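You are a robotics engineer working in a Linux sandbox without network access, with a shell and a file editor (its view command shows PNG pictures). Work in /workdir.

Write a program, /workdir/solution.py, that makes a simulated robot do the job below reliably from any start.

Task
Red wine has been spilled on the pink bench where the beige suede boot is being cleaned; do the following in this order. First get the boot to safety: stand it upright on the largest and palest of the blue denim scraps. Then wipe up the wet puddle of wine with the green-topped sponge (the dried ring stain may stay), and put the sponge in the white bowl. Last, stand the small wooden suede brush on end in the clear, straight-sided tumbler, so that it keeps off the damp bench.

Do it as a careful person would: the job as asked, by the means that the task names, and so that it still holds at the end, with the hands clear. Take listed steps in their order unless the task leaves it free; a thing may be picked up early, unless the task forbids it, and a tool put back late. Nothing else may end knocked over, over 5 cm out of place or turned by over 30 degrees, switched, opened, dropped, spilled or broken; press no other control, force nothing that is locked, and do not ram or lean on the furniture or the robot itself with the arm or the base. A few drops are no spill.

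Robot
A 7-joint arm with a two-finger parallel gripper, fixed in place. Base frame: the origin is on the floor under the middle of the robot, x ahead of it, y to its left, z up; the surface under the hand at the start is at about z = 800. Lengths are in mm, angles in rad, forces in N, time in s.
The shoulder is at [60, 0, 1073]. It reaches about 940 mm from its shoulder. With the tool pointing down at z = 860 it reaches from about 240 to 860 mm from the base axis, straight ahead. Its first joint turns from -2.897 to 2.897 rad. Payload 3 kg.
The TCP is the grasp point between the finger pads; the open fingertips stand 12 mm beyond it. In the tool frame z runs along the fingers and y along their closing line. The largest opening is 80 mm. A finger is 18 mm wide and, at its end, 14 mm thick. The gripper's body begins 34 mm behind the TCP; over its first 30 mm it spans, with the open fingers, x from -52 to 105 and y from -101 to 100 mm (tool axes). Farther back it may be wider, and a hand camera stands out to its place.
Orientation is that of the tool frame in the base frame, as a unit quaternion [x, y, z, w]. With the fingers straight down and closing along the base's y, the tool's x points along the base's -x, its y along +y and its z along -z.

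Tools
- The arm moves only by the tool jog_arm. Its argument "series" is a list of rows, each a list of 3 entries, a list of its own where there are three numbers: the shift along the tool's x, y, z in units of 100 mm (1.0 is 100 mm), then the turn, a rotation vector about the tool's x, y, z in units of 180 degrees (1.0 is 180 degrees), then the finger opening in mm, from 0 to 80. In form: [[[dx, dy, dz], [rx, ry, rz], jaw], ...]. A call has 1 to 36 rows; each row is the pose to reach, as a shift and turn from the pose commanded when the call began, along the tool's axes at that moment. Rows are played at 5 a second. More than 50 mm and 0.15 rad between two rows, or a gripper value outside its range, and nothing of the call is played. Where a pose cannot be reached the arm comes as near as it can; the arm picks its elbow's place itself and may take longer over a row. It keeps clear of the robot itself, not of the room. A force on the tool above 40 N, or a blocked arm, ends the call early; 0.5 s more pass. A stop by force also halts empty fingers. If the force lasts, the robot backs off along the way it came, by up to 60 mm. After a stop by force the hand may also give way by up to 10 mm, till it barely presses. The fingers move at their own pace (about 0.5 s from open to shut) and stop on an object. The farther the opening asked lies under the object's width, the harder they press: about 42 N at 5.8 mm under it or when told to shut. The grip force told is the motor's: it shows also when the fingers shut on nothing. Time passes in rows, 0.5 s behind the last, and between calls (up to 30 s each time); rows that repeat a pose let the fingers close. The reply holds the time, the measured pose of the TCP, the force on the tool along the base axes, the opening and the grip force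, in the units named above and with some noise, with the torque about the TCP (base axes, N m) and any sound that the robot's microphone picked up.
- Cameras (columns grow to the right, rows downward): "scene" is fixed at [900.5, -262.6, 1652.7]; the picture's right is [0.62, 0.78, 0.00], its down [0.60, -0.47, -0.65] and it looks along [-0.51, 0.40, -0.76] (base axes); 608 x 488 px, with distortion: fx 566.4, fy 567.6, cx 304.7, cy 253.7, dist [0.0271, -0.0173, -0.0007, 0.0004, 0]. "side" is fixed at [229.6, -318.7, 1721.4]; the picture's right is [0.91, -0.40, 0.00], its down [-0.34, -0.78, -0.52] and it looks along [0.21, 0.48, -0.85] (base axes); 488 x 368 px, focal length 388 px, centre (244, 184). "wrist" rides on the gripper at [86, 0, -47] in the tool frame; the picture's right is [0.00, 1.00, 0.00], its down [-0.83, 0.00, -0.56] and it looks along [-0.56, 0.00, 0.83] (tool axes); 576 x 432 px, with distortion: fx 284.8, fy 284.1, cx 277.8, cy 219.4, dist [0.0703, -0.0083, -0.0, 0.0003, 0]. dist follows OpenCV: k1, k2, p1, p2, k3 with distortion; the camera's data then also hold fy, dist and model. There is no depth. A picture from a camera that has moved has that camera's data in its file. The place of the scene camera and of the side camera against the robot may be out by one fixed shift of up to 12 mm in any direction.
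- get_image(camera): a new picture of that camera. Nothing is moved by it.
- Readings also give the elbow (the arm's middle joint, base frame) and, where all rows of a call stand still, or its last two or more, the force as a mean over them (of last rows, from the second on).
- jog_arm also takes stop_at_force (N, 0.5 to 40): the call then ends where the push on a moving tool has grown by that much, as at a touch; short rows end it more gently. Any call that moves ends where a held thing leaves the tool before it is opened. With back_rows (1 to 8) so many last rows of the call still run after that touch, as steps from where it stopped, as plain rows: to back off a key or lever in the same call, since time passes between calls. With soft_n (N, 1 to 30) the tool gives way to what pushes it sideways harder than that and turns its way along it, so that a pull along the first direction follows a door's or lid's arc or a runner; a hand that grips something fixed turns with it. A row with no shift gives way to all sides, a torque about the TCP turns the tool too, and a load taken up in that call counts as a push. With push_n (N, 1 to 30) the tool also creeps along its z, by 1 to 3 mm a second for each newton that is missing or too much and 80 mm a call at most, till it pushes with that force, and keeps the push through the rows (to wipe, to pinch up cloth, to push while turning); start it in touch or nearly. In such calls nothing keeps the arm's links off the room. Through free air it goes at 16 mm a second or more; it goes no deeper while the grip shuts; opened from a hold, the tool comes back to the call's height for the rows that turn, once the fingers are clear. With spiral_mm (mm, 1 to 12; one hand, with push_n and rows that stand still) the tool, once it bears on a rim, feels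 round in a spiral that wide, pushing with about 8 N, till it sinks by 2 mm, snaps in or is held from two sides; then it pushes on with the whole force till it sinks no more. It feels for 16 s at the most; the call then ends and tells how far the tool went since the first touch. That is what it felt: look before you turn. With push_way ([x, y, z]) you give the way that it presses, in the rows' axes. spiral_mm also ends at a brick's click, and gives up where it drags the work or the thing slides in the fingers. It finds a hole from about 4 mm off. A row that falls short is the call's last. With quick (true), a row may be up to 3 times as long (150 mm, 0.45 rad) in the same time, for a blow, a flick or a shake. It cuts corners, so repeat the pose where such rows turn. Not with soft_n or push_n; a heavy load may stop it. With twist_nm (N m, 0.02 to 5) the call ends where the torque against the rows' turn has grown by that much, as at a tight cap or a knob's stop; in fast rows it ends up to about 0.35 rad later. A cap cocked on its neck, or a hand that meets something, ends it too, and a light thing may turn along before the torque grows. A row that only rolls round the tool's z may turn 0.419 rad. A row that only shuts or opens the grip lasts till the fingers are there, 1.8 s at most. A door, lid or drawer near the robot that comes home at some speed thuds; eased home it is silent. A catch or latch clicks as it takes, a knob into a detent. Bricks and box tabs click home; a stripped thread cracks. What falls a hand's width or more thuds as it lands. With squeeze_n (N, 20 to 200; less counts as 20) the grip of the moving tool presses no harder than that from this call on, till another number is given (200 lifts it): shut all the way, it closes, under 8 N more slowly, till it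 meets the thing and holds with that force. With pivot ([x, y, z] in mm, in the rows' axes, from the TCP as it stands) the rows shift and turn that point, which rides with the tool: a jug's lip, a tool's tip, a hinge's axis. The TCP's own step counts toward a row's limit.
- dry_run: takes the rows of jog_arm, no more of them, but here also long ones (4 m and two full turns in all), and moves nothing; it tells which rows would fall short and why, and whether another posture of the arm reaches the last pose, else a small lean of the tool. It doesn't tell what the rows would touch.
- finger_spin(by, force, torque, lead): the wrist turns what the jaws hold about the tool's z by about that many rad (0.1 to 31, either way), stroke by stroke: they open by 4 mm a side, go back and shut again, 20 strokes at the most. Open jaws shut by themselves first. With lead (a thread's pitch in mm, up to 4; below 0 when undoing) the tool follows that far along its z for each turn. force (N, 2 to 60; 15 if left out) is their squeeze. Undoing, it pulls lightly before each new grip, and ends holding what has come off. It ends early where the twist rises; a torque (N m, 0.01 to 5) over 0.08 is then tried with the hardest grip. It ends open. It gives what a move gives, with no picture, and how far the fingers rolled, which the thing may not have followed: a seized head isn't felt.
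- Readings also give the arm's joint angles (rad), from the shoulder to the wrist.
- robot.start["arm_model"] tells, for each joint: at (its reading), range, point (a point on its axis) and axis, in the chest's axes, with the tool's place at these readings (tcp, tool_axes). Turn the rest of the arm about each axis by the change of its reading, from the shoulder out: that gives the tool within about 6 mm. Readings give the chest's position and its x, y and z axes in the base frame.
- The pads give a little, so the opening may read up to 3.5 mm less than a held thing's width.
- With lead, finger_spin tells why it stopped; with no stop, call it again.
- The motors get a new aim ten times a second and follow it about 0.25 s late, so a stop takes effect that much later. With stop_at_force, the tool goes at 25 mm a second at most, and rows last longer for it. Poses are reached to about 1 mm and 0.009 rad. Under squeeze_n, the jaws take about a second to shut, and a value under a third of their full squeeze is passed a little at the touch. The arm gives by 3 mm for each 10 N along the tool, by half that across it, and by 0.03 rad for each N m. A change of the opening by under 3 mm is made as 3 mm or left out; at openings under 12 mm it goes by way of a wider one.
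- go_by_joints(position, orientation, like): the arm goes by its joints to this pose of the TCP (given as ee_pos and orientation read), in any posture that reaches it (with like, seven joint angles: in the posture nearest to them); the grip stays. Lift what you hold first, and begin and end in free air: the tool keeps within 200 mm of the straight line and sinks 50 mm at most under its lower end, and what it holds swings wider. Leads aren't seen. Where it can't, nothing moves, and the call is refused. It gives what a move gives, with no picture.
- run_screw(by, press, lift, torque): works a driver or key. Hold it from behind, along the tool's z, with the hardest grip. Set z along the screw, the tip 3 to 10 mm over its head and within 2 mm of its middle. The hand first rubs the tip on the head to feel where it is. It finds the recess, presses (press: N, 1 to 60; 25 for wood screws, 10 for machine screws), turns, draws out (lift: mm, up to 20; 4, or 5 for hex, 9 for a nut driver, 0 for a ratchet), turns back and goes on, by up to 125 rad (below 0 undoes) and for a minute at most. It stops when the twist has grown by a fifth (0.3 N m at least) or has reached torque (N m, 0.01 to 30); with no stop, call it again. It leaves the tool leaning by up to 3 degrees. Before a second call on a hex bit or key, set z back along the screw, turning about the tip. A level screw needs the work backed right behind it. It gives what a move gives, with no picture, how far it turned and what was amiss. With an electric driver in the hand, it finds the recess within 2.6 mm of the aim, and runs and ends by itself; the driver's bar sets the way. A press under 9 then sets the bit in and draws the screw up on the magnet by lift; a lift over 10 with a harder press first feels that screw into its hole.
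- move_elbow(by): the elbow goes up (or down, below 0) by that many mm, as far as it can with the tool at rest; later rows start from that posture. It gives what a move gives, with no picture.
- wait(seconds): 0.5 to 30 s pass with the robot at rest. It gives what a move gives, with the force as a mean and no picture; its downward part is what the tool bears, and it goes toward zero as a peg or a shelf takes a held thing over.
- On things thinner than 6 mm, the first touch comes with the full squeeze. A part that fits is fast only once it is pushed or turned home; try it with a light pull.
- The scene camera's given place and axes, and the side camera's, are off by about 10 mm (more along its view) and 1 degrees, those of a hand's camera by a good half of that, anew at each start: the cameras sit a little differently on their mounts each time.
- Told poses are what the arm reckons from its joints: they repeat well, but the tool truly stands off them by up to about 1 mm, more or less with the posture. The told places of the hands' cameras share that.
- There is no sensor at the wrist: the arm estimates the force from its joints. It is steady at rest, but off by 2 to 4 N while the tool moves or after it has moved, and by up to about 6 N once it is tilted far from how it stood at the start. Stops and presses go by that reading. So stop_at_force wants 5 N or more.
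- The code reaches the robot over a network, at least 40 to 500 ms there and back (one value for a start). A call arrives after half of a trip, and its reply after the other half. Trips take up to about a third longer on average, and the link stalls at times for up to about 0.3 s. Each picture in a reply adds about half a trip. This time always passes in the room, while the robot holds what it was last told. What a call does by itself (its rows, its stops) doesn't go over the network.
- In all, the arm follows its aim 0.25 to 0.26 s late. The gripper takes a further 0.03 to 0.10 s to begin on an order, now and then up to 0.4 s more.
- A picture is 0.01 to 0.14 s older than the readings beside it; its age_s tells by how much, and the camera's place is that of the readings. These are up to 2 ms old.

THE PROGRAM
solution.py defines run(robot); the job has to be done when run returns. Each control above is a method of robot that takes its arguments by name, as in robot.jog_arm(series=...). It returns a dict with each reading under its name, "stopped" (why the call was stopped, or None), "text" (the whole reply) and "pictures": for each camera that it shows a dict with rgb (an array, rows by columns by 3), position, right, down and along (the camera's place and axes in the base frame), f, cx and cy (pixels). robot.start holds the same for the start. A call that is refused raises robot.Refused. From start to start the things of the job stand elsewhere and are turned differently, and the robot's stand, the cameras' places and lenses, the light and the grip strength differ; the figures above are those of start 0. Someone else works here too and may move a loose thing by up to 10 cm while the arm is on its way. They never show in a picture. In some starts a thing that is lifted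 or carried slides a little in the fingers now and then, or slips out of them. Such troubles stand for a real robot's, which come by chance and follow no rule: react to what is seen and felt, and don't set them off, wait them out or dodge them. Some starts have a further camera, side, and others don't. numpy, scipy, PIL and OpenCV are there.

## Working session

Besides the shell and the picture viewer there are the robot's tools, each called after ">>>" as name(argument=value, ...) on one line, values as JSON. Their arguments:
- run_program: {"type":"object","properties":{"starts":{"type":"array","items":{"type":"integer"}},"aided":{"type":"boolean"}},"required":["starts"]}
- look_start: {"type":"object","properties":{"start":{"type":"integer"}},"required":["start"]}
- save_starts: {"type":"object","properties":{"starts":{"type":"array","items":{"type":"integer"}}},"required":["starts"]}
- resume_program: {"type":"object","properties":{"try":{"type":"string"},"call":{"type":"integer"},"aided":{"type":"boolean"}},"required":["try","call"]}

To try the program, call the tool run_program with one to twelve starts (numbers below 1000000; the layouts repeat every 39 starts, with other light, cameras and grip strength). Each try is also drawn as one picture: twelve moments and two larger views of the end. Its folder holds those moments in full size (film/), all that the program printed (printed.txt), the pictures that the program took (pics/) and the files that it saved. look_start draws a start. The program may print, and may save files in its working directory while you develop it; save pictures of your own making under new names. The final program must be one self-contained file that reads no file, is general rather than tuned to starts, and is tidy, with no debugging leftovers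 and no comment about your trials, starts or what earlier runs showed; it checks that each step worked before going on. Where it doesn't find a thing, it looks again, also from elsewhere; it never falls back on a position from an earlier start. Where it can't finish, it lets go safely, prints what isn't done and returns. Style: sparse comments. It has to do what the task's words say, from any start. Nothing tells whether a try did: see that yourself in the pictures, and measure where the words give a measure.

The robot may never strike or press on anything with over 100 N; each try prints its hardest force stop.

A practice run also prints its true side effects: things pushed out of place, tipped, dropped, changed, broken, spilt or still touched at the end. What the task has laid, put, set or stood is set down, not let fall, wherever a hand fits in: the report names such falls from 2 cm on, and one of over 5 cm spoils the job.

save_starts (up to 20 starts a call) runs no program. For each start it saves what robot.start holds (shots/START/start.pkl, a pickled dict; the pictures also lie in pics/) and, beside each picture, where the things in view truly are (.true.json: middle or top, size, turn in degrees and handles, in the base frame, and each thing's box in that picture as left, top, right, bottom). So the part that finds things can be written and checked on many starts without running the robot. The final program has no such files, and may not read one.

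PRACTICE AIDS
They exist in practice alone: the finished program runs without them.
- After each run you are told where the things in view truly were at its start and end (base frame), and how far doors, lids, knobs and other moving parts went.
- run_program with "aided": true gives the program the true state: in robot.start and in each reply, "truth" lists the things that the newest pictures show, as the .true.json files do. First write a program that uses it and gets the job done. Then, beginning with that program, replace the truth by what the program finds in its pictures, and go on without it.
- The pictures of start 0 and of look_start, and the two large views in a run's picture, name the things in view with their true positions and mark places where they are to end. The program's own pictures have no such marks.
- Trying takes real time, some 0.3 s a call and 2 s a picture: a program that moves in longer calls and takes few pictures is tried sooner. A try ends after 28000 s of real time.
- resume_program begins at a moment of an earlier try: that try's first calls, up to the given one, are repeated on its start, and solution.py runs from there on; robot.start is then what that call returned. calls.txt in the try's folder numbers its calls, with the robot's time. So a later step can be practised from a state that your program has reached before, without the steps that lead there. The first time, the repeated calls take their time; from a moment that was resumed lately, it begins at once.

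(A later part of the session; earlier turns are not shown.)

View /workdir/view/m.png

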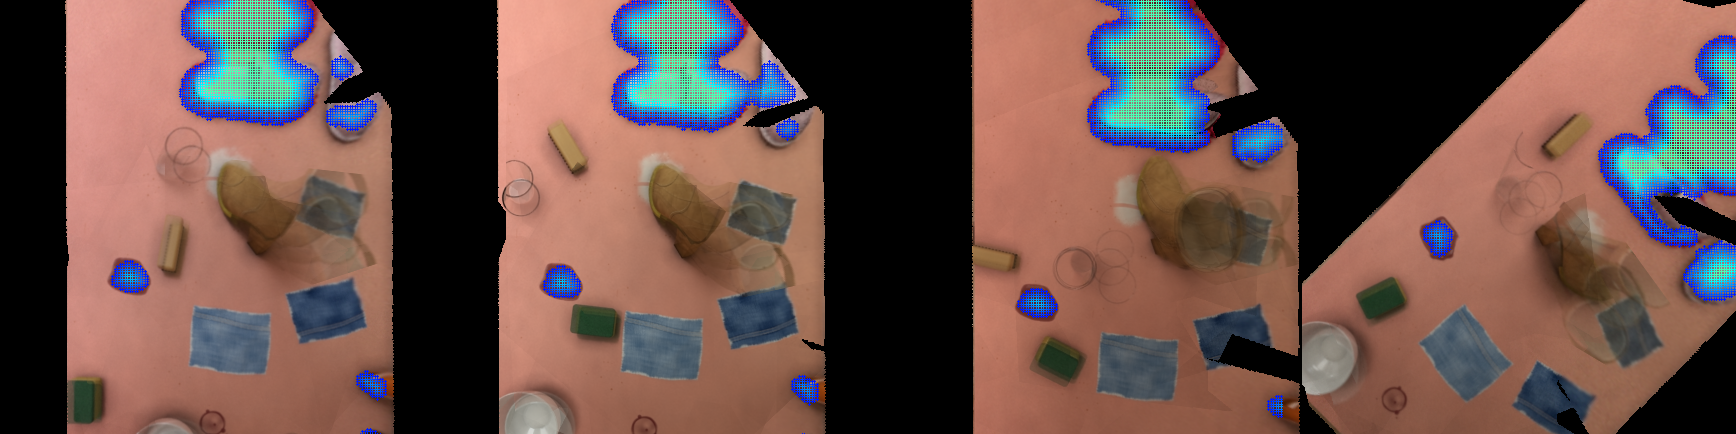

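```bash
cd /workdir && ls -la . src dev && cat build.sh && cat src/a_geometry.py
```

```text
.:
total 92
drwxr-xr-x  9 agent agent  4096 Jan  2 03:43 .
drwxr-xr-x 22 root  root   4096 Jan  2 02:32 ..
-rwxr-xr-x  1 agent agent   166 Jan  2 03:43 build.sh
drwxr-xr-x  2 agent agent  4096 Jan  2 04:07 dev
drwxr-xr-x  2 agent agent  4096 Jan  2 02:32 pics
drwxr-xr-x 21 agent agent  4096 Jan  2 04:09 runs
drwxr-xr-x 41 agent agent  4096 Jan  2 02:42 shots
-rw-r--r--  1 agent agent 51207 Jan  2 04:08 solution.py
drwxr-xr-x  2 agent agent  4096 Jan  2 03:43 src
drwxr-xr-x  3 agent agent  4096 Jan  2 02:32 start0
drwxr-xr-x  2 agent agent  4096 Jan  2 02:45 view

dev:
total 864
drwxr-xr-x 2 agent agent   4096 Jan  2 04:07 .
drwxr-xr-x 9 agent agent   4096 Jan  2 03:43 ..
-rw-r--r-- 1 agent agent   7819 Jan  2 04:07 a_geometry_fit.py
-rw-r--r-- 1 agent agent   2606 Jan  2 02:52 ba.py
-rw-r--r-- 1 agent agent   1536 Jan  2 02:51 cal.py
-rw-r--r-- 1 agent agent   1499 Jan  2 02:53 cols.py
-rw-r--r-- 1 agent agent    274 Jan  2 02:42 common.py
-rw-r--r-- 1 agent agent   2275 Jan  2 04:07 fitboot.py
-rw-r--r-- 1 agent agent 799228 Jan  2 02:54 hull.npy
-rw-r--r-- 1 agent agent   2330 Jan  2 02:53 hull.py
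-rw-r--r-- 1 agent agent   1575 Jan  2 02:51 kin.py
-rw-r--r-- 1 agent agent   1912 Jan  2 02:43 lib0.py
-rw-r--r-- 1 agent agent   4036 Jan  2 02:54 lib1.py
-rw-r--r-- 1 agent agent    585 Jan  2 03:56 lp.py
-rw-r--r-- 1 agent agent    947 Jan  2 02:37 montage.py
-rw-r--r-- 1 agent agent    405 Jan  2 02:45 mpics.py
-rw-r--r-- 1 agent agent   2007 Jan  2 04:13 off.py
-rw-r--r-- 1 agent agent   2894 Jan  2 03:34 off1.py
-rw-r--r-- 1 agent agent   1243 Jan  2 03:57 sum.py
-rw-r--r-- 1 agent agent   1606 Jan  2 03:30 t1.py

src:
total 72
drwxr-xr-x 2 agent agent  4096 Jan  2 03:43 .
drwxr-xr-x 9 agent agent  4096 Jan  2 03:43 ..
-rw-r--r-- 1 agent agent  7589 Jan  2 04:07 a_geometry.py
-rw-r--r-- 1 agent agent 17866 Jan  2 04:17 b_vision.py
-rw-r--r-- 1 agent agent  7817 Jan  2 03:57 c_arm.py
-rw-r--r-- 1 agent agent 17521 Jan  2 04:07 d_job.py
-rw-r--r-- 1 agent agent  5297 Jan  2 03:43 z_dev.py
#!/bin/sh
cd /workdir
if [ "$1" = final ]; then cat src/[a-d]_*.py > solution.py; else cat src/[a-d]_*.py src/z_dev.py > solution.py; fi
python3 -c "import solution"
"""Stand the boot on the pale denim, wipe up the wine, bowl the sponge, stand the brush in the tumbler."""
import functools
import itertools

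import cv2
import numpy as np
from scipy import ndimage
from scipy.spatial import cKDTree
from scipy.spatial.transform import Rotation

BENCH = 800.0
SHOULDER = np.array([60.0, 0.0])
REACH = 930.0
TALLEST = 990.0
FREE_AIR = 1100.0
AMPLE = 35.0
PINK = (0.39, 0.15, 4.95)
inv = np.linalg.inv
norm = np.linalg.norm


# ---------------------------------------------------------------- geometry

def frame(shift=(0, 0, 0), turn=(0, 0, 0)):
    T = np.eye(4)
    T[:3, :3] = cv2.Rodrigues(np.asarray(turn, float))[0]
    T[:3, 3] = shift
    return T


def on_bench(xy, yaw=0.0, height=0.0):
    return frame((xy[0], xy[1], BENCH + height), (0, 0, yaw))


def hand(place, heading, tilt=0.0):
    """Fingers down, camera looking towards heading; a positive tilt swings the fingers that way."""
    return frame(place, (0, 0, heading)) @ frame(turn=(0, np.pi - tilt, 0))


def raised(T, height):
    return frame((0, 0, height)) @ T


def apply(T, points):
    return points @ T[:3, :3].T + T[:3, 3]


def turn_between(A, B):
    return Rotation.from_matrix(A[:3, :3].T @ B[:3, :3]).as_rotvec()


def apart(A, B):
    return norm(A[:3, 3] - B[:3, 3]), norm(turn_between(A, B))


def wrap(angle):
    return (angle + np.pi) % (2 * np.pi) - np.pi


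def heading_of(T):
    return np.arctan2(-T[0, 1], T[1, 1])


def unit(angle):
    return np.array([np.cos(angle), np.sin(angle)])


def bearing(xy):
    return np.arctan2(xy[1] - SHOULDER[1], xy[0] - SHOULDER[0])


def radius(xy):
    return norm(np.asarray(xy)[..., :2] - SHOULDER, axis=-1)


def lattice(*axes):
    return np.stack(np.meshgrid(*axes, indexing="ij"), -1).astype(float)


def box_distance(points, centre, half, rounding=0.0):
    d = np.abs(points - centre) - (np.asarray(half) - rounding)
    return norm(np.maximum(d, 0), axis=-1) + np.minimum(d.max(-1), 0) - rounding


def gradient(distance, points):
    g = np.stack([distance(points + e) - distance(points - e) for e in np.eye(3) * 0.7], -1)
    return g / np.maximum(norm(g, axis=-1, keepdims=True), 1e-6)


class Solid:
    """A shape given by its signed distance, with points on its skin in convex pieces."""
    flat = False

    def __init__(self, distance, low, high, step=6.0, piece=1000.0):
        self.distance = distance
        self.centre = (np.array(low) + high) / 2
        self.span = norm(np.array(high) - low) / 2
        points = lattice(*[np.arange(a - step / 2, b + step, step) for a, b in zip(low, high)]).reshape(-1, 3)
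        points = points[np.abs(distance(points)) < 0.6 * step]
        for _ in range(2):
            points = points - gradient(distance, points) * distance(points)[:, None]
        self.points = points
        cells = np.floor((points[:, ::2] - np.array(low)[::2] + 1) / piece)
        self.pieces = [points[(np.abs(points[:, ::2] - np.array(low)[::2] + 1 - (cell + 0.5) * piece)
                               < piece / 2 + step).all(1)] for cell in np.unique(np.maximum(cells, 0), axis=0)]

    def graze(self, origins, rays):
        """Where each ray passes deepest through the shape, or nearest to it."""
        t = np.einsum("ij,ij->i", self.centre - origins, rays)
        for width in (self.span, self.span / 10):
            ts = t[:, None] + np.linspace(-width, width, 21)
            d = self.distance(origins[:, None] + ts[..., None] * rays[:, None])
            t = ts[np.arange(len(t)), d.argmin(1)]
        return origins + t[:, None] * rays


class Flat:
    """A level rectangle with rounded corners, or a disc."""
    flat = True

    def __init__(self, half, rounding, height):
        self.half, self.rounding, self.height = np.array(half, float), rounding, height
        self.centre, self.span = np.array([0, 0, height]), norm(half)
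        ring = unit(np.linspace(0.01, 2 * np.pi, 48)).T
        outline = ring * rounding + np.sign(ring) * (self.half - rounding)
        self.points = np.c_[outline, np.full(len(ring), height)]
        self.pieces = [self.points]

    def distance(self, points):
        return box_distance(points[..., :2], 0, self.half, self.rounding)

    def graze(self, origins, rays):
        return origins + rays * ((self.height - origins[:, 2]) / np.minimum(rays[:, 2], -1e-3))[:, None]


def block(low, high, rounding, step=5.0):
    centre, half = (np.array(low) + high) / 2, (np.array(high) - low) / 2
    return Solid(lambda p: box_distance(p, centre, half, rounding), low, high, step)


def turned(foot, top, height):
    def distance(p):
        r = foot + (top - foot) * np.sqrt(np.clip(p[..., 2] / height, 0, 1))
        return np.maximum(norm(p[..., :2], axis=-1) - r, np.abs(p[..., 2] - height / 2) - height / 2)
    return Solid(distance, (-top, -top, 0), (top, top, height), 8.0)


# The boot's level sections, toe towards +x: height, back, front, half width, widening towards the toe.
BOOT_SECTIONS = np.array([
    [0, 0, 112, 44, -0.27], [8, -19, 122, 44, -0.32], [16, -26, 122, 44, -0.34], [28, -37, 118, 44, -0.34],
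    [42, -53, 103, 42, -0.29], [55, -114, 77, 34, 0.05], [70, -116, 45, 36, 0.07], [85, -117, 22, 37, 0.14],
    [100, -118, 11, 34, 0.06], [120, -117, -1, 34, 0.05], [150, -110, -8, 35, 0.04], [160, -108, -6, 38, 0.03],
    [186, -114, 0, 44, 0]])


def boot_shape():
    corner, step = np.array([-160.0, -84.0, -39.0]), 2.0
    grid = lattice(np.arange(161), np.arange(85), np.arange(134)) * step + corner
    x, y, z = np.moveaxis(grid, -1, 0)
    back, front, half, taper = (np.interp(z, BOOT_SECTIONS[:, 0], column) for column in BOOT_SECTIONS.T[1:])
    along = np.clip((2 * x - back - front) / (front - back), -1.5, 1.5)
    inside = np.abs(along) ** 2.3 + np.abs(y / (half * (1 + taper * along))) ** 2.3 < 1
    inside |= box_distance(grid, (-84, 0, 20), (23, 19, 45), 10) < 0
    inside &= (z > 0) & (z < BOOT_SECTIONS[-1, 0])
    field = np.where(inside, 0.5 - ndimage.distance_transform_edt(inside),
                     ndimage.distance_transform_edt(~inside) - 0.5)
    field = ndimage.gaussian_filter(field * step, 0.8)

    def distance(p):
        index = (p - corner) / step
        within = np.clip(index, 0, np.array(field.shape) - 1)
        near = ndimage.map_coordinates(field, np.moveaxis(within, -1, 0), order=1)
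        return near + 0.8 * step * norm(index - within, axis=-1)
    return Solid(distance, (-122, -48, 0), (122, 48, 188), 8.0, 30.0)


def hand_boxes(jaw):
    """Low and high corners, in the tool frame: four boxes for the fingers, then the rest of the hand."""
    w = jaw / 2
    return np.array([
        [[-9, w, -12], [9, w + 14, 12]], [[-9, -w - 14, -12], [9, -w, 12]],
        [[-11, w, -36], [11, w + 26, -12]], [[-11, -w - 26, -36], [11, -w, -12]],
        [[-22, -102, -70], [22, 102, -34]], [[-32, -102, -126], [32, 102, -70]],
        [[-54, -16, -104], [-20, 16, -60]], [[72, -17, -76], [110, 17, -34]], [[30, -8, -105], [80, 8, -58]],
        [[-46, -46, -290], [46, 46, -100]], [[-32, -92, -150], [32, 0, -100]]], float)


def corners(boxes):
    return np.stack([boxes[:, pick, range(3)] for pick in itertools.product((0, 1), repeat=3)], 1)


@functools.cache
def hand_points(jaw):
    """Points on the skin of the fingers, and of the rest of the hand."""
    skins = []
    for low, high in hand_boxes(jaw):
        points = lattice(*[np.linspace(a, b, int((b - a) / 15) + 2) for a, b in zip(low, high)]).reshape(-1, 3)
        skins.append(points[((points == low) | (points == high)).any(1)])
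    return np.vstack(skins[:4]), np.vstack(skins[4:])
```

```bash
cd /workdir && cat src/b_vision.py
```

```text
# ---------------------------------------------------------------- pictures

def disc(size):
    return cv2.getStructuringElement(cv2.MORPH_ELLIPSE, (2 * size + 1, 2 * size + 1))


def grown(mask, size):
    return cv2.dilate(mask.astype(np.uint8), disc(size)) > 0


def shrunk(mask, size):
    return cv2.erode(mask.astype(np.uint8), disc(size)) > 0


def patched(mask):
    return ndimage.binary_fill_holes(shrunk(grown(mask, 2), 2))


def blobs(mask):
    labels, count = ndimage.label(mask)
    sizes = np.bincount(labels.ravel(), minlength=count + 1)[1:]
    return [labels == k + 1 for k in np.argsort(-sizes)[:8]]


class Grid:
    """A square map of the bench."""

    def __init__(self, centre, half, step):
        self.step, self.size = step, int(2 * half / step) + 1
        self.corner = np.array(centre[:2], float) - half

    def places(self, mask):
        return np.argwhere(mask)[:, ::-1] * self.step + self.corner

    def within_reach(self):
        return radius(self.places(np.ones((self.size, self.size)))).reshape(self.size, self.size) < REACH


class View:
    """An undistorted picture with its colours taken relative to the bench's pink."""

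    def __init__(self, picture, tool=None, jaw=0.0, pink=PINK):
        self.K = np.array([[picture["f"], 0, picture["cx"]],
                           [0, picture.get("fy", picture["f"]), picture["cy"]], [0, 0, 1]], float)
        u, _, vt = np.linalg.svd(np.array([picture[axis] for axis in ("right", "down", "along")], float).T)
        self.told = frame(picture["position"])
        self.told[:3, :3] = u @ vt
        self.pose, self.tool, self.jaw = self.told, tool, jaw
        lens = np.array(picture.get("dist", np.zeros(5)), float)
        rgb = cv2.undistort(np.ascontiguousarray(picture["rgb"]), self.K, lens)
        self.grey = cv2.cvtColor(rgb, cv2.COLOR_RGB2GRAY)
        self.framed = cv2.undistort(np.full_like(self.grey, 255), self.K, lens) == 255
        self.framed = shrunk(np.pad(self.framed[1:-1, 1:-1], 1), 2)
        self.open = self.seen = self.framed

        logs = np.log(cv2.GaussianBlur(rgb.astype(np.float32), (0, 0), 0.9) + 4)
        tones = np.stack([logs[..., 0] - logs[..., 1], logs[..., 1] - logs[..., 2], logs.mean(-1)], -1)
        red, yellow, light = np.moveaxis(tones, -1, 0)
        pinkish = (np.abs(red - 0.42) < 0.2) & (np.abs(yellow - 0.13) < 0.21) & (red > yellow + 0.1) & (light > 4.2)
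        self.pink = np.median(tones[pinkish], 0) if pinkish.mean() > 0.04 else np.array(pink)
        self.tones = (tones - self.pink).astype(np.float32)
        red, yellow, light = np.moveaxis(self.tones, -1, 0)
        bench = (np.abs(red - 0.02) < 0.14) & (np.abs(yellow) < 0.14) & (light > -1.0)
        wine = (red > 0.2) & (red < 0.62) & (np.abs(yellow + 0.03) < 0.13) & (light < -0.25)
        powder = (red < 0) & (yellow > 0.35 * red - 0.03) & (yellow < 0.1) & (light > -0.7)
        cloth = (red < -0.3) & (yellow < -0.05) & (light > -1.5)
        solid = {"tan": (yellow - 0.55 * red > 0.21) & (red > -0.45) & (red < 0.35),
                 "green": (red < -0.5) & (yellow > -0.03),
                 "blue": (red + yellow < -0.62) & (yellow < -0.15) & (light > -1.8),
                 "white": (np.abs(red + 0.36) < 0.12) & (np.abs(yellow + 0.09) < 0.11) & (light > -0.75)}
        self.colours = {name: patched(mask & self.framed) for name, mask in solid.items()}
        self.colours.update(bench=bench, wine=wine, level=bench | powder | cloth, dark=light < -1.3)
        self.lines = np.minimum(cv2.morphologyEx(np.ascontiguousarray(light), cv2.MORPH_BLACKHAT, disc(6)), 0.45)

    def settle(self, mount, outline):
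        """Correct the camera's place; leave out the fingers and all that lies beyond the bench."""
        self.pose, slack = (self.told, 12) if mount is None else (self.told @ mount, 3)
        fingers = corners(hand_boxes(self.jaw)[:4] + np.array([[-slack], [slack]]))
        self.open = self.seen = self.framed & ~self.shadow(fingers, self.tool)
        if outline is not None:
            v, u = np.indices(self.grey.shape)
            rays = np.stack([u, v, np.ones_like(u)], -1) @ (self.pose[:3, :3] @ inv(self.K)).T
            eye = self.pose[:3, 3]
            for a, b in zip(outline, np.roll(outline, -1, 0)):
                self.seen = self.seen & (rays @ np.cross(np.r_[a, BENCH] - eye, np.r_[b, BENCH] - eye) < 0)

    def project(self, points):
        p = apply(inv(self.pose), points)
        return np.clip((p @ self.K.T)[..., :2] / np.maximum(p[..., 2:], 5), -4000, 4000)

    def rays(self, pixels):
        rays = np.c_[pixels, np.ones(len(pixels))] @ (self.pose[:3, :3] @ inv(self.K)).T
        return rays / norm(rays, axis=1, keepdims=True)

    def shadow(self, pieces, T):
        """The pixels covered by convex pieces at pose T."""
        mask = np.zeros_like(self.grey)
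        for piece in pieces:
            points = apply(T, piece)
            points = points[apply(inv(self.pose), points)[:, 2] > 10]
            if len(points) > 2:
                hull = cv2.convexHull(np.round(self.project(points) * 8).astype(np.int32))
                cv2.fillConvexPoly(mask, hull, 1, cv2.LINE_8, 3)
        return mask > 0

    def pixels_per_mm(self, point):
        return self.K[0, 0] / max(apply(inv(self.pose), point)[2], 30)

    def from_above(self, image, grid, height=0.0):
        plane = np.array([[grid.step, 0, grid.corner[0]], [0, grid.step, grid.corner[1]],
                          [0, 0, BENCH + height], [0, 0, 1]])
        H = self.K @ inv(self.pose)[:3] @ plane
        warped = cv2.warpPerspective(image.astype(np.float32), H, (grid.size, grid.size),
                                     flags=cv2.INTER_LINEAR | cv2.WARP_INVERSE_MAP)
        index = np.arange(grid.size)
        return warped * (H[2, 0] * index[None] + H[2, 1] * index[:, None] + H[2, 2] > 20)


def tally(sights, colour, grid, height=0.0):
    """For each cell, in how many pictures it shows the colour and in how many it shows at all."""
    hits = sum(view.from_above(view.colours[colour] & seen, grid, height) for view, seen in sights)
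    return hits, sum(view.from_above(seen, grid, height) for view, seen in sights)


def bench_outline(views):
    grid = Grid((300, 0), 1300, 6.0)
    hits, looks = tally([(view, view.open) for view in views], "bench", grid)
    found = blobs(shrunk((hits > 0.5) & (hits > 0.5 * looks), 2))
    if not found:
        return None
    hull = cv2.convexHull(grid.places(grown(found[0], 2)).astype(np.float32))
    return cv2.approxPolyDP(hull, 6.0, True)[:, 0].astype(float)


def calibrate(views):
    """The hand camera's error on its mount, from marks on the bench seen in several pictures."""
    sift, marks = cv2.SIFT_create(contrastThreshold=0.012), []
    for view in views:
        eye, along = view.pose[:3, 3], view.pose[:3, 2]
        grid = Grid(eye + along * min((BENCH - eye[2]) / along[2], 600), 480, 1.5)
        level = shrunk(shrunk(grown(view.colours["level"], 2), 2) & view.seen, 5)
        image = view.from_above(view.grey, grid).astype(np.uint8)
        keys = sift.detect(image, (view.from_above(level, grid) > 0.9).astype(np.uint8))
        keys = list({key.pt: key for key in keys}.values())
        for key in keys:
            key.angle = 0
        keys, looks = sift.compute(image, keys)
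        if len(keys) > 5:
            places = np.c_[cv2.KeyPoint_convert(keys) * grid.step + grid.corner, np.full(len(keys), BENCH)]
            marks.append((view.told, places, apply(inv(view.pose), places), looks))
    pairs = []
    for (A, p, a, d), (B, q, b, e) in itertools.combinations(marks, 2):
        near = (norm(p[:, None] - q[None], axis=2) < 50).astype(np.uint8)
        pairs += [(A, B, a[m[0].queryIdx], b[m[0].trainIdx]) for m in cv2.BFMatcher().knnMatch(d, e, 2, near)
                  if len(m) == 2 and m[0].distance < min(0.75 * m[1].distance, 280)]
    if len(pairs) < 40:
        return None, 0
    A, B, a, b = map(np.array, zip(*pairs))
    pixel = np.hypot(a[:, 2], b[:, 2])[:, None] / views[0].K[0, 0]

    def gaps(x):
        ends = []
        for told, ray in ((A, a), (B, b)):
            T = told @ frame(x[:3], x[3:6])
            ray = np.einsum("nij,nj->ni", T[:, :3, :3], ray)
            ends.append(T[:, :2, 3] + ray[:, :2] * ((BENCH + 1 + x[6] - T[:, 2, 3]) / ray[:, 2])[:, None])
        return (ends[0] - ends[1]) / pixel

    sigma, x = np.array([5, 5, 5, 0.01, 0.01, 0.01, 0.4]), np.zeros(7)
    for scale in np.geomspace(10, 0.8, 20):
        r = gaps(x)
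        J = np.stack([(gaps(x + 0.01 * e) - r) / 0.01 for e in np.diag(sigma)], -1).reshape(-1, 7)
        w = np.repeat(0.5 / (1 + (norm(r, axis=1) / scale) ** 2) ** 2, 2)
        x = x - sigma * np.linalg.solve(J.T * w @ J + np.eye(7), J.T * w @ r.ravel() + x / sigma)
    return frame(x[:3], x[3:6]), int((norm(gaps(x), axis=1) < 1.2).sum())


# ---------------------------------------------------------------- things

class Thing:
    """A loose thing: its whole body, and the part of it that shows in one colour."""

    def __init__(self, name, colour, body, face=None, yaws=12, sweep=np.pi, good=0.7):
        self.name, self.colour, self.body, self.face, self.good = name, colour, body, face or body, good
        self.yaws = np.arange(yaws) * sweep / yaws
        self.pose = None

    @property
    def place(self):
        return apply(self.pose, self.body.centre)

    def fit(self, sights, T, pivot=None, sigma=(40, 40, 0, 0, 0, 0.5)):
        """Shift and turn the pose, about the pivot, till the face's outline meets the colour's edge."""
        origins, rays, weights, inset = [], [], [], []
        for view, seen in sights:
            mask, zoom = view.colours[self.colour], view.pixels_per_mm(apply(T, self.face.centre))
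            near = ndimage.maximum_filter(view.shadow(self.face.pieces, T), int(40 * zoom) + 5)
            pixels = np.argwhere(mask & ~shrunk(mask, 1) & shrunk(seen, 2) & near)[:, ::-1]
            pixels = pixels[np.random.default_rng(0).permutation(len(pixels))[:300 // min(len(sights), 4)]]
            rays.append(view.rays(pixels))
            origins += [view.pose[:3, 3]] * len(pixels)
            weights += [0.2 / (0.5 + zoom ** -2)] * len(pixels)
            inset += [0.5 / zoom] * len(pixels)
        if len(origins) < 15:
            return T
        origins, rays, sigma = np.array(origins), np.vstack(rays), np.array(sigma, float)
        pivot = frame(apply(T, self.face.centre)) if pivot is None else pivot
        x, pose = np.zeros(6), T
        for scale in np.geomspace(16, 2, 12):
            points = self.face.graze(apply(inv(pose), origins), rays @ pose[:3, :3])
            r = self.face.distance(points) + inset
            local = inv(pivot) @ pose
            normals = gradient(self.face.distance, points) @ local[:3, :3].T
            J = -np.c_[normals, np.cross(apply(local, points), normals)] * sigma
            w = np.array(weights) / (1 + (r / scale) ** 2) ** 2
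            x -= np.linalg.solve(J.T * w @ J + np.eye(6), J.T * w @ r + x)
            pose = pivot @ frame((x * sigma)[:3], (x * sigma)[3:]) @ inv(pivot) @ T
        return pose

    def shift(self, A, B):
        return norm(apply(A, self.face.points) - apply(B, self.face.points), axis=1).max()

    def shown(self, view, seen, T):
        """The share of the thing that a picture would show at this pose."""
        u, v = np.round(view.project(apply(T, self.face.points * 0.9 + self.face.centre * 0.1))).astype(int).T
        return seen[np.clip(v, 0, seen.shape[0] - 1), np.clip(u, 0, seen.shape[1] - 1)].mean()

    def match(self, sights, T):
        """Near 1 where the colour fills the outline and ends there."""
        filled = area = spilt = band = 0
        for view, seen in sights:
            mask, shadow = view.colours[self.colour], view.shadow(self.face.pieces, T)
            size = int(np.clip(3 * view.pixels_per_mm(apply(T, self.face.centre)), 1, 8))
            inner = shrunk(shadow, size) & seen
            outer = grown(shadow, 3 * size) & ~grown(shadow, size) & seen
            filled, area = filled + (mask & inner).sum(), area + inner.sum()
            spilt, band = spilt + (mask & outer).sum(), band + outer.sum()
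        return filled / max(area, 150) - spilt / max(band, 1)

    def search(self, sights, grid, rest=np.eye(4)):
        """The pose on the bench, and its match, that best explains the pictures."""
        heights = apply(rest, self.face.points)[:, 2]
        levels = heights[:1] if self.face.flat else np.linspace(heights.min(), heights.max(), 9)[1::2]
        planes = []
        for level in levels:
            hits, looks = tally(sights, self.colour, grid, level)
            planes.append(cv2.GaussianBlur((2 * hits - looks) / np.maximum(looks, 1), (0, 0), 1))
        count = int((self.face.span + 12) / grid.step)
        axis = np.arange(-count, count + 1) * grid.step
        scores = []
        for yaw in self.yaws:
            score = area = 0
            for level, plane in zip(levels, planes):
                cells = lattice(axis, axis, [level])[:, :, 0].swapaxes(0, 1)
                d = self.face.distance(apply(inv(frame(turn=(0, 0, yaw)) @ rest), cells))
                kernel = (d < 0) - 1.0 * self.face.flat * ((d > 2) & (d < 10))
                score = score + cv2.filter2D(plane, -1, kernel.astype(np.float32), borderType=cv2.BORDER_CONSTANT)
                area += np.abs(kernel).sum()
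            scores.append(score / area)
        scores, best = np.array(scores) * grid.within_reach(), (None, 0.0)
        for _ in range(4):
            k, row, column = np.unravel_index(scores.argmax(), scores.shape)
            if scores[k, row, column] < 0.25 or best[1] > 0.9:
                break
            T = self.fit(sights, on_bench(grid.corner + grid.step * np.array([column, row]), self.yaws[k]) @ rest)
            best = max(best, (T, self.match(sights, T)), key=lambda found: found[1])
            alike = np.abs(wrap(self.yaws - self.yaws[k])) < 0.8
            scores[alike, max(row - 8, 0):row + 9, max(column - 8, 0):column + 9] = 0
        return best


class Tumbler(Thing):
    """Clear glass shows only by the dark line of its rim."""
    RIM, HEIGHT = 34.5, 109.0

    def __init__(self):
        super().__init__("tumbler", None, turned(36, 36, 110), Flat((self.RIM + 4,) * 2, self.RIM + 4, self.HEIGHT))

    def rings(self, sights, grid):
        count = int((self.RIM + 10) / grid.step)
        r = norm(lattice(*[np.arange(-count, count + 1) * grid.step] * 2), axis=-1)
        inner, ring, outer = (np.exp(-0.5 * ((r - self.RIM - d) / 1.3) ** 2).astype(np.float32) for d in (-6, 0, 6))
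        kernel = ring / ring.sum() - 0.5 * inner / inner.sum() - 0.5 * outer / outer.sum()
        dark = sum(view.from_above(view.lines * seen, grid, self.HEIGHT) for view, seen in sights)
        looks = sum(view.from_above(seen, grid, self.HEIGHT) for view, seen in sights)
        dark = cv2.filter2D(np.sqrt(dark / np.maximum(looks, 1)), -1, kernel, borderType=cv2.BORDER_CONSTANT)
        share = cv2.filter2D(np.minimum(looks, 1), -1, ring / ring.sum(), borderType=cv2.BORDER_CONSTANT)
        return 4 * dark / np.maximum(share, 0.7)

    def fit(self, sights, T, **_):
        grid = Grid(T[:2, 3], 56, 0.5)
        score = self.rings(sights, grid)[92:-92, 92:-92]
        return on_bench(grid.places(np.pad(score == score.max(), 92))[0])

    def match(self, sights, T):
        score = self.rings(sights, Grid(T[:2, 3], 50, 1.0))
        return float(score[50, 50])

    def search(self, sights, grid, rest=None):
        grid = Grid(grid.corner + grid.step * (grid.size - 1) / 2, grid.step * (grid.size - 1) / 2, 1.5)
        score = self.rings(sights, grid) * grid.within_reach()
        T = self.fit(sights, on_bench(grid.places(score == score.max())[0]))
        return T, self.match(sights, T)


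def find_scrap(sights):
    """The largest and palest piece of denim."""
    grid = Grid(SHOULDER, REACH + 200, 3.0)
    hits, looks = tally(sights, "blue", grid, 2)
    light = sum(view.from_above(view.tones[..., 2] * (view.colours["blue"] & seen), grid, 2) for view, seen in sights)
    pieces = [piece for piece in blobs(shrunk((hits > 0.5) & (hits > 0.4 * looks), 2)) if piece.sum() > 600]
    if not pieces:
        return None
    piece = max(pieces, key=lambda piece: np.log(piece.sum()) + light[piece].sum() / hits[piece].sum())
    centre, size, angle = cv2.minAreaRect(grid.places(grown(piece, 2)).astype(np.float32))
    half = np.sort(size)[::-1] / 2
    scrap = Thing("pale denim scrap", "blue", Flat(half, 6, 2))
    scrap.pose = scrap.fit(sights, on_bench(centre, np.radians(angle + 90 * (size[0] < size[1]))))
    return scrap if radius(centre) < REACH else None


def find_puddle(sights):
    """The places of the largest solid patch of wine; a dried ring is too thin to count."""
    grid = Grid(SHOULDER, REACH, 2.0)
    hits, looks = tally(sights, "wine", grid)
    wet = shrunk(grown((hits > 0.5) & (hits > 0.3 * looks), 1), 1)
    cores = blobs(shrunk(wet, 7) & grid.within_reach())
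    if not cores:
        return None
    return grid.places(ndimage.binary_fill_holes(ndimage.binary_propagation(cores[0], mask=wet)))


def find_clutter(sights):
    """Points on whatever else lies on the bench, taken as mounds over the places where no bench shows."""
    grid = Grid(SHOULDER, REACH + 100, 6.0)
    hits, looks = tally(sights, "level", grid, 8)
    covered = grown(shrunk((hits < 0.4 * looks) & (looks > 0.9), 1), 1)
    covered = ndimage.binary_fill_holes(shrunk(grown(covered, 3), 3))
    covered = grown(shrunk(covered, 3), 3)
    tops = np.minimum(25 + ndimage.distance_transform_edt(covered) * grid.step, 90)
    rim = grid.places(covered & ~shrunk(covered, 1))
    return np.vstack([np.c_[grid.places(covered), BENCH + tops[covered]], np.c_[rim, np.full(len(rim), BENCH + 12)]])
```

```bash
cd /workdir && cat src/c_arm.py src/z_dev.py
```

```text
# ---------------------------------------------------------------- the arm

class Trouble(Exception):
    """A step did not go as planned."""


def worry(gap):
    """The cost of passing within a gap of something."""
    return np.inf if gap < 4 else max(60 / gap - 60 / AMPLE, 0)


def choose(options, strain):
    """The best of (cost, option) pairs; the strain is worked out only where it can matter."""
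    lowest, best = np.inf, None
    for count, (cost, option) in enumerate(sorted(options, key=lambda pair: pair[0])):
        if cost >= lowest - 0.01 * count:
            break
        total = cost + strain(option)
        if total < lowest:
            lowest, best = total, option
    if best is None:
        raise Trouble("there is no clear way for the arm")
    return best


def glide(A, B, step=40.0, bulge=0.0, long_way=False):
    """Poses from A to B, turning about the vertical and bowing sideways by the bulge."""
    spin = wrap(heading_of(B) - heading_of(A))
    spin -= 2 * np.pi * np.sign(spin) * long_way
    lean = turn_between(frame(turn=(0, 0, spin)) @ A, B)
    chord = B[:3, 3] - A[:3, 3]
    side = bulge * np.cross(chord, (0, 0, 1)) / max(norm(chord), 1)
    count = int(max(np.hypot(norm(chord), np.pi * bulge) / step, (abs(spin) + norm(lean)) / (0.003 * step))) + 1
    poses = []
    for s in np.linspace(0, 1, count + 1)[1:]:
        poses.append(frame(turn=(0, 0, spin * s)) @ A @ frame(turn=lean * s))
        poses[-1][:3, 3] = A[:3, 3] + chord * s + side * np.sin(np.pi * s)
    return poses


def through(poses, step=40.0):
    return [T for A, B in zip(poses, poses[1:]) for T in glide(A, B, step)]


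def at_least(T, z):
    return raised(T, max(z - T[2, 3], 0))


def overhead(T):
    """An easy pose in the free air, near to straight above T."""
    place = SHOULDER + unit(bearing(T[:2, 3])) * np.clip(radius(T[:2, 3]), 360, 680)
    return hand((*place, max(T[2, 3], FREE_AIR)), heading_of(T))


class Chain:
    """The arm's joints, to tell beforehand which ways it can go."""
    POLE = np.array([-176.0, 162.0])

    def __init__(self, start):
        model, chest = start["arm_model"], np.array(start["chest position"], float)
        self.at, (self.low, self.high) = np.array(model["at"]), np.array(model["range"]).T
        self.points = np.array(model["point"]) + chest
        self.axes = np.array(model["axis"]) / norm(model["axis"], axis=1, keepdims=True)
        self.tool = frame(np.array(model["tcp"]) + chest)
        self.tool[:3, :3] = np.array(model["tool_axes"]).T

    def forward(self, q):
        T, points, axes = np.eye(4), [], []
        for point, axis, angle in zip(self.points, self.axes, q - self.at):
            points.append(apply(T, point))
            axes.append(T[:3, :3] @ axis)
            joint = frame(turn=axis * angle)
            joint[:3, 3] = point - joint[:3, :3] @ point
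            T = T @ joint
        return T @ self.tool, np.array(points), np.array(axes)

    def solve(self, goal, q):
        for _ in range(25):
            T, points, axes = self.forward(q)
            error = np.r_[(goal - T)[:3, 3] / 300, cv2.Rodrigues(goal[:3, :3] @ T[:3, :3].T)[0].ravel()]
            if norm(error) < 0.01:
                return q, points
            J = np.vstack([np.cross(axes, T[:3, 3] - points).T / 300, axes.T])
            q = q + J.T @ np.linalg.solve(J @ J.T + 1e-3 * np.eye(6), error * min(1, 0.4 / norm(error)))
            q = np.clip(q, self.low, self.high)
        return None, None

    def posture(self, T, swivel=0.0):
        """Joint angles with the elbow up, for a pose with the fingers about down."""
        azimuth = bearing(T[:2, 3])
        middle = (self.low[6] + self.high[6]) / 2
        roll = np.clip(wrap(azimuth - heading_of(T) - middle) + middle, self.low[6], self.high[6])
        return self.solve(T, np.array([azimuth - swivel, 0, swivel, 2.0, 0, 1.1, roll]))[0]

    def room(self, q, poses, obstacles):
        """The least room, in mm or hundredths of a radian, that joints and links have along the poses."""
        least = AMPLE
        for T in poses:
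            q, points = (None, None) if q is None else self.solve(T, q)
            if q is None:
                return 0.0
            elbow, wrist, flange = points[3], points[4], points[6]
            links = np.vstack([np.linspace(elbow, wrist, 7), flange, T[:3, 3] - 70 * T[:3, 2]])
            column = np.minimum(links[3:], (np.inf, np.inf, points[0, 2])) * (0, 0, 1) + (*SHOULDER, 0)
            least = min(least, 100 * min((q - self.low).min(), (self.high - q).min(), q[3] - 0.4),
                        norm(links[:, :2] - self.POLE, axis=1).min() - 125,
                        norm(links[3:] - column, axis=1).min() - 180,
                        obstacles.query(links[:-1], distance_upper_bound=70 + AMPLE)[0].min() - 70)
            if least < 4:
                break
        return least


class Arm:
    def __init__(self, robot):
        self.robot, self.chain, self.jaw = robot, Chain(robot.start), 80.0
        self.note(robot.start)

    def note(self, reply):
        self.pose = frame(reply["ee_pos"])
        self.pose[:3, :3] = Rotation.from_quat(reply["orientation"]).as_matrix()
        self.q = np.array(reply["joint angles"], float)
        self.width, self.squeeze = reply["grip_width"], reply["grasp_force"]
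        return reply.get("stopped")

    def rows(self, poses):
        return [[(apply(inv(self.pose), T[:3, 3]) / 100).tolist(), (turn_between(self.pose, T) / np.pi).tolist(),
                 self.jaw] for T in poses]

    def can_follow(self, poses):
        return not self.robot.dry_run(series=self.rows(poses[::-len(poses) // 30][::-1])).get("would fall short")

    def play(self, poses, **options):
        """Follow the poses; the reason if the robot stopped on the way."""
        while poses:
            count = sum(1 for _ in itertools.takewhile(lambda T: apart(self.pose, T)[1] < 2.8, poses[:36]))
            stopped = self.note(self.robot.jog_arm(series=self.rows(poses[:count]), **options))
            if stopped:
                return stopped
            distance, angle = apart(self.pose, poses[count - 1])
            if distance > (30 if "push_n" in options else 7) or angle > 0.08:
                return "the arm fell short"
            poses = poses[count:]
        return None

    def follow(self, poses, **options):
        stopped = self.play(poses, **options)
        if stopped:
            raise Trouble(stopped)

    def move(self, *goals, step=40.0):
        self.follow(through([self.pose, *goals], step))

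    def touch(self, goal, force):
        """Go slowly to the goal or till something pushes back; how far short of it the hand is."""
        stopped = self.play(glide(self.pose, goal, 4.0)[:-1] + [goal], stop_at_force=force)
        if stopped and "force" not in stopped:
            raise Trouble(stopped)
        return apart(self.pose, goal)[0]

    def grip(self, jaw):
        self.jaw = float(jaw)
        for _ in range(4):
            if not self.note(self.robot.jog_arm(series=self.rows([self.pose] * 3))):
                break

    def rise(self):
        if self.pose[2, 3] < TALLEST + 15:
            self.play(glide(self.pose, at_least(self.pose, TALLEST + 20)))
        if self.pose[2, 3] < FREE_AIR - 5:
            self.move(overhead(self.pose))

    def swing(self, goal, q):
        """Go through the free air to a pose, in the posture q."""
        self.rise()
        try:
            self.note(self.robot.go_by_joints(position=goal[:3, 3].tolist(), like=q.tolist(),
                                              orientation=Rotation.from_matrix(goal[:3, :3]).as_quat().tolist()))
        except self.robot.Refused:
            self.follow(glide(self.pose, goal, long_way=abs(q[6] - q[0] - self.q[6] + self.q[0]) > np.pi))



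# ================================================================ development only
import pickle, time, traceback
_F = None; _LOG = []; _T = {}; _now = [0.0]
_NAMES = {'boot': 'suede boot', 'sponge': 'sponge', 'bowl': 'white bowl', 'brush': 'suede brush', 'tumbler': 'tumbler', 'pale denim scrap': 'pale denim scrap', 'scrap': 'pale denim scrap'}
def _fmt(a):
    if isinstance(a, np.ndarray) and a.shape == (4, 4):
        return '<%s %s>' % (' '.join('%.1f' % x for x in a[:3, 3]), ' '.join('%.1f' % x for x in np.degrees(Rotation.from_matrix(a[:3, :3]).as_rotvec())))
    if isinstance(a, (float, np.floating)): return '%.2f' % a
    if isinstance(a, np.ndarray): return np.array2string(a, precision=2, suppress_small=True)
    return str(a)
def trace(*a):
    if _F: print('%6.1f' % _now[0], *map(_fmt, a), file=_F, flush=True)
class _Spy:
    def __init__(s, robot): s._r = robot; s.start = robot.start; s.Refused = robot.Refused; s.last = robot.start; s.n = 0; s.truth(robot.start)
    def truth(s, o):
        for t in o.get('truth') or []:
            old = _T.get(t['name']); _T[t['name']] = t
            if old and norm(np.array(old['centre']) - t['centre']) > 6:
                trace('      ~truth', t['name'], old['centre'], '->', t['centre'], 'yaw', t.get('yaw'), 'tilt', t.get('tilt'))
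    def __getattr__(s, name):
        def call(**kw):
            try: o = getattr(s._r, name)(**kw)
            except s.Refused as e:
                trace('  REFUSED', name, str(e)[:200]); raise
            s.n += 1; _now[0] = o.get('time_s', _now[0])
            if name == 'get_image':
                p = dict(o['pictures'][kw['camera']]); l = s.last
                p.update(ee=(np.array(l['ee_pos']), Rotation.from_quat(l['orientation']).as_matrix()), truth=o.get('truth'), cam=kw['camera'], w=l['grip_width'], t=_now[0], n=s.n, held=_J[0].held and _J[0].held.name, hold=_J[0].hold)
                _LOG.append(p); trace('  #%d pic %d' % (s.n, len(_LOG) - 1), kw['camera'])
            elif name == 'dry_run': trace('  #%d dry' % s.n, str(o.get('would fall short'))[:150])
            else:
                s.last = o; T = frame(o['ee_pos']); T[:3, :3] = Rotation.from_quat(o['orientation']).as_matrix()
                trace('  #%d' % s.n, name[:3], len(kw.get('series', ())), *[f'{k}={v}' for k, v in kw.items() if k in ('stop_at_force', 'push_n')], np.round(o['ee_pos']).astype(int), 'h%d t%d' % (np.degrees(heading_of(T)), np.degrees(np.arccos(-T[2, 2].clip(-1, 1)))), 'F', o['force'], 'w', o['grip_width'], o['grasp_force'], 'q', np.round(o['joint angles'], 1), (o['stopped'] or '')[:70],
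                      *[f'{k}={str(v)[:120]}' for k, v in o.items() if k not in ('stopped', 'text', 'time_s', 'ee_pos', 'orientation', 'force', 'wrist_torque', 'grip_width', 'grasp_force', 'joint angles', 'elbow', 'chest position', 'chest axes', 'truth', 'pictures', 'mean force') and not k.startswith('joints allow')])
            s.truth(o)
            return o
        return call
_J = [None]
def _err(thing):
    t = _T.get(_NAMES.get(thing.name))
    if not t or thing.pose is None: return ''
    return 'err %s yaw %s' % (np.round(thing.place[:2] - t['centre'][:2], 1), round(np.degrees(wrap(heading_of(thing.pose) - np.radians(t['yaw'])))) if 'yaw' in t and thing.name in ('boot', 'brush') else '')
def _wrap(cls, name, show):
    f = getattr(cls, name)
    def g(self, *a, **k):
        t = time.process_time()
        try: r = f(self, *a, **k)
        except Exception as e:
            trace('!!', name, type(e).__name__, str(e)[:100]); raise
        trace(name, *show(self, a, r), 'cpu %.1f' % (time.process_time() - t)); return r
    setattr(cls, name, g)
_wrap(Worker, 'spot', lambda s, a, r: (a[0].name, r, a[0].pose, _err(a[0]), 'm', a[0].pose is not None and a[0].match(s.sights(a[1], a[0]), a[0].pose)))
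_wrap(Worker, 'watch', lambda s, a, r: (a[0].name, r))
_wrap(Worker, 'survey', lambda s, a, r: ('middle', np.degrees(s.middle), 'mount', s.mount, 'scrap', _err(s.scrap), s.scrap.face.half * 2, 'wine', s.wine.mean(0), len(s.wine) * 4, 'clutter', len(s.clutter)))
_wrap(Worker, 'carry', lambda s, a, r: ())
_wrap(Worker, 'reach_over', lambda s, a, r: (a[0].name,))
_calibrate = calibrate
def calibrate(views):
    r = _calibrate(views); trace('calibrate', len(views), *r); return r
_choose = choose
def choose(options, strain):
    n = [0]; res = {}
    def st(o): n[0] += 1; res[id(o)] = strain(o); return res[id(o)]
    t = time.process_time(); r = _choose(options, st)
    trace('   choose', len(options), 'evals', n[0], 'cost', [float(c) for c, o in options if o is r][0], 'strain', float(res[id(r)]), *[x for x in r if not isinstance(x, list)], 'cpu %.1f' % (time.process_time() - t)); return r
_init = Worker.__init__
def _init2(self, robot): _J[0] = self; _init(self, robot)
Worker.__init__ = _init2
_run = run
def run(robot):
    global _F
    _F = open('trace.txt', 'w'); cv2.setNumThreads(1)
    try: _run(_Spy(robot))
    except Exception:
        trace(traceback.format_exc()); print('CRASH', traceback.format_exc()[-200:])
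    j = _J[0]
    for p in _LOG: p['rgb'] = cv2.imencode('.png', np.ascontiguousarray(p['rgb']))[1]
    pickle.dump(dict(pics=_LOG, mount=j.mount, outline=j.outline, clutter=j.clutter, wine=j.wine, pink=j.pink), open('log.pkl', 'wb'))
```

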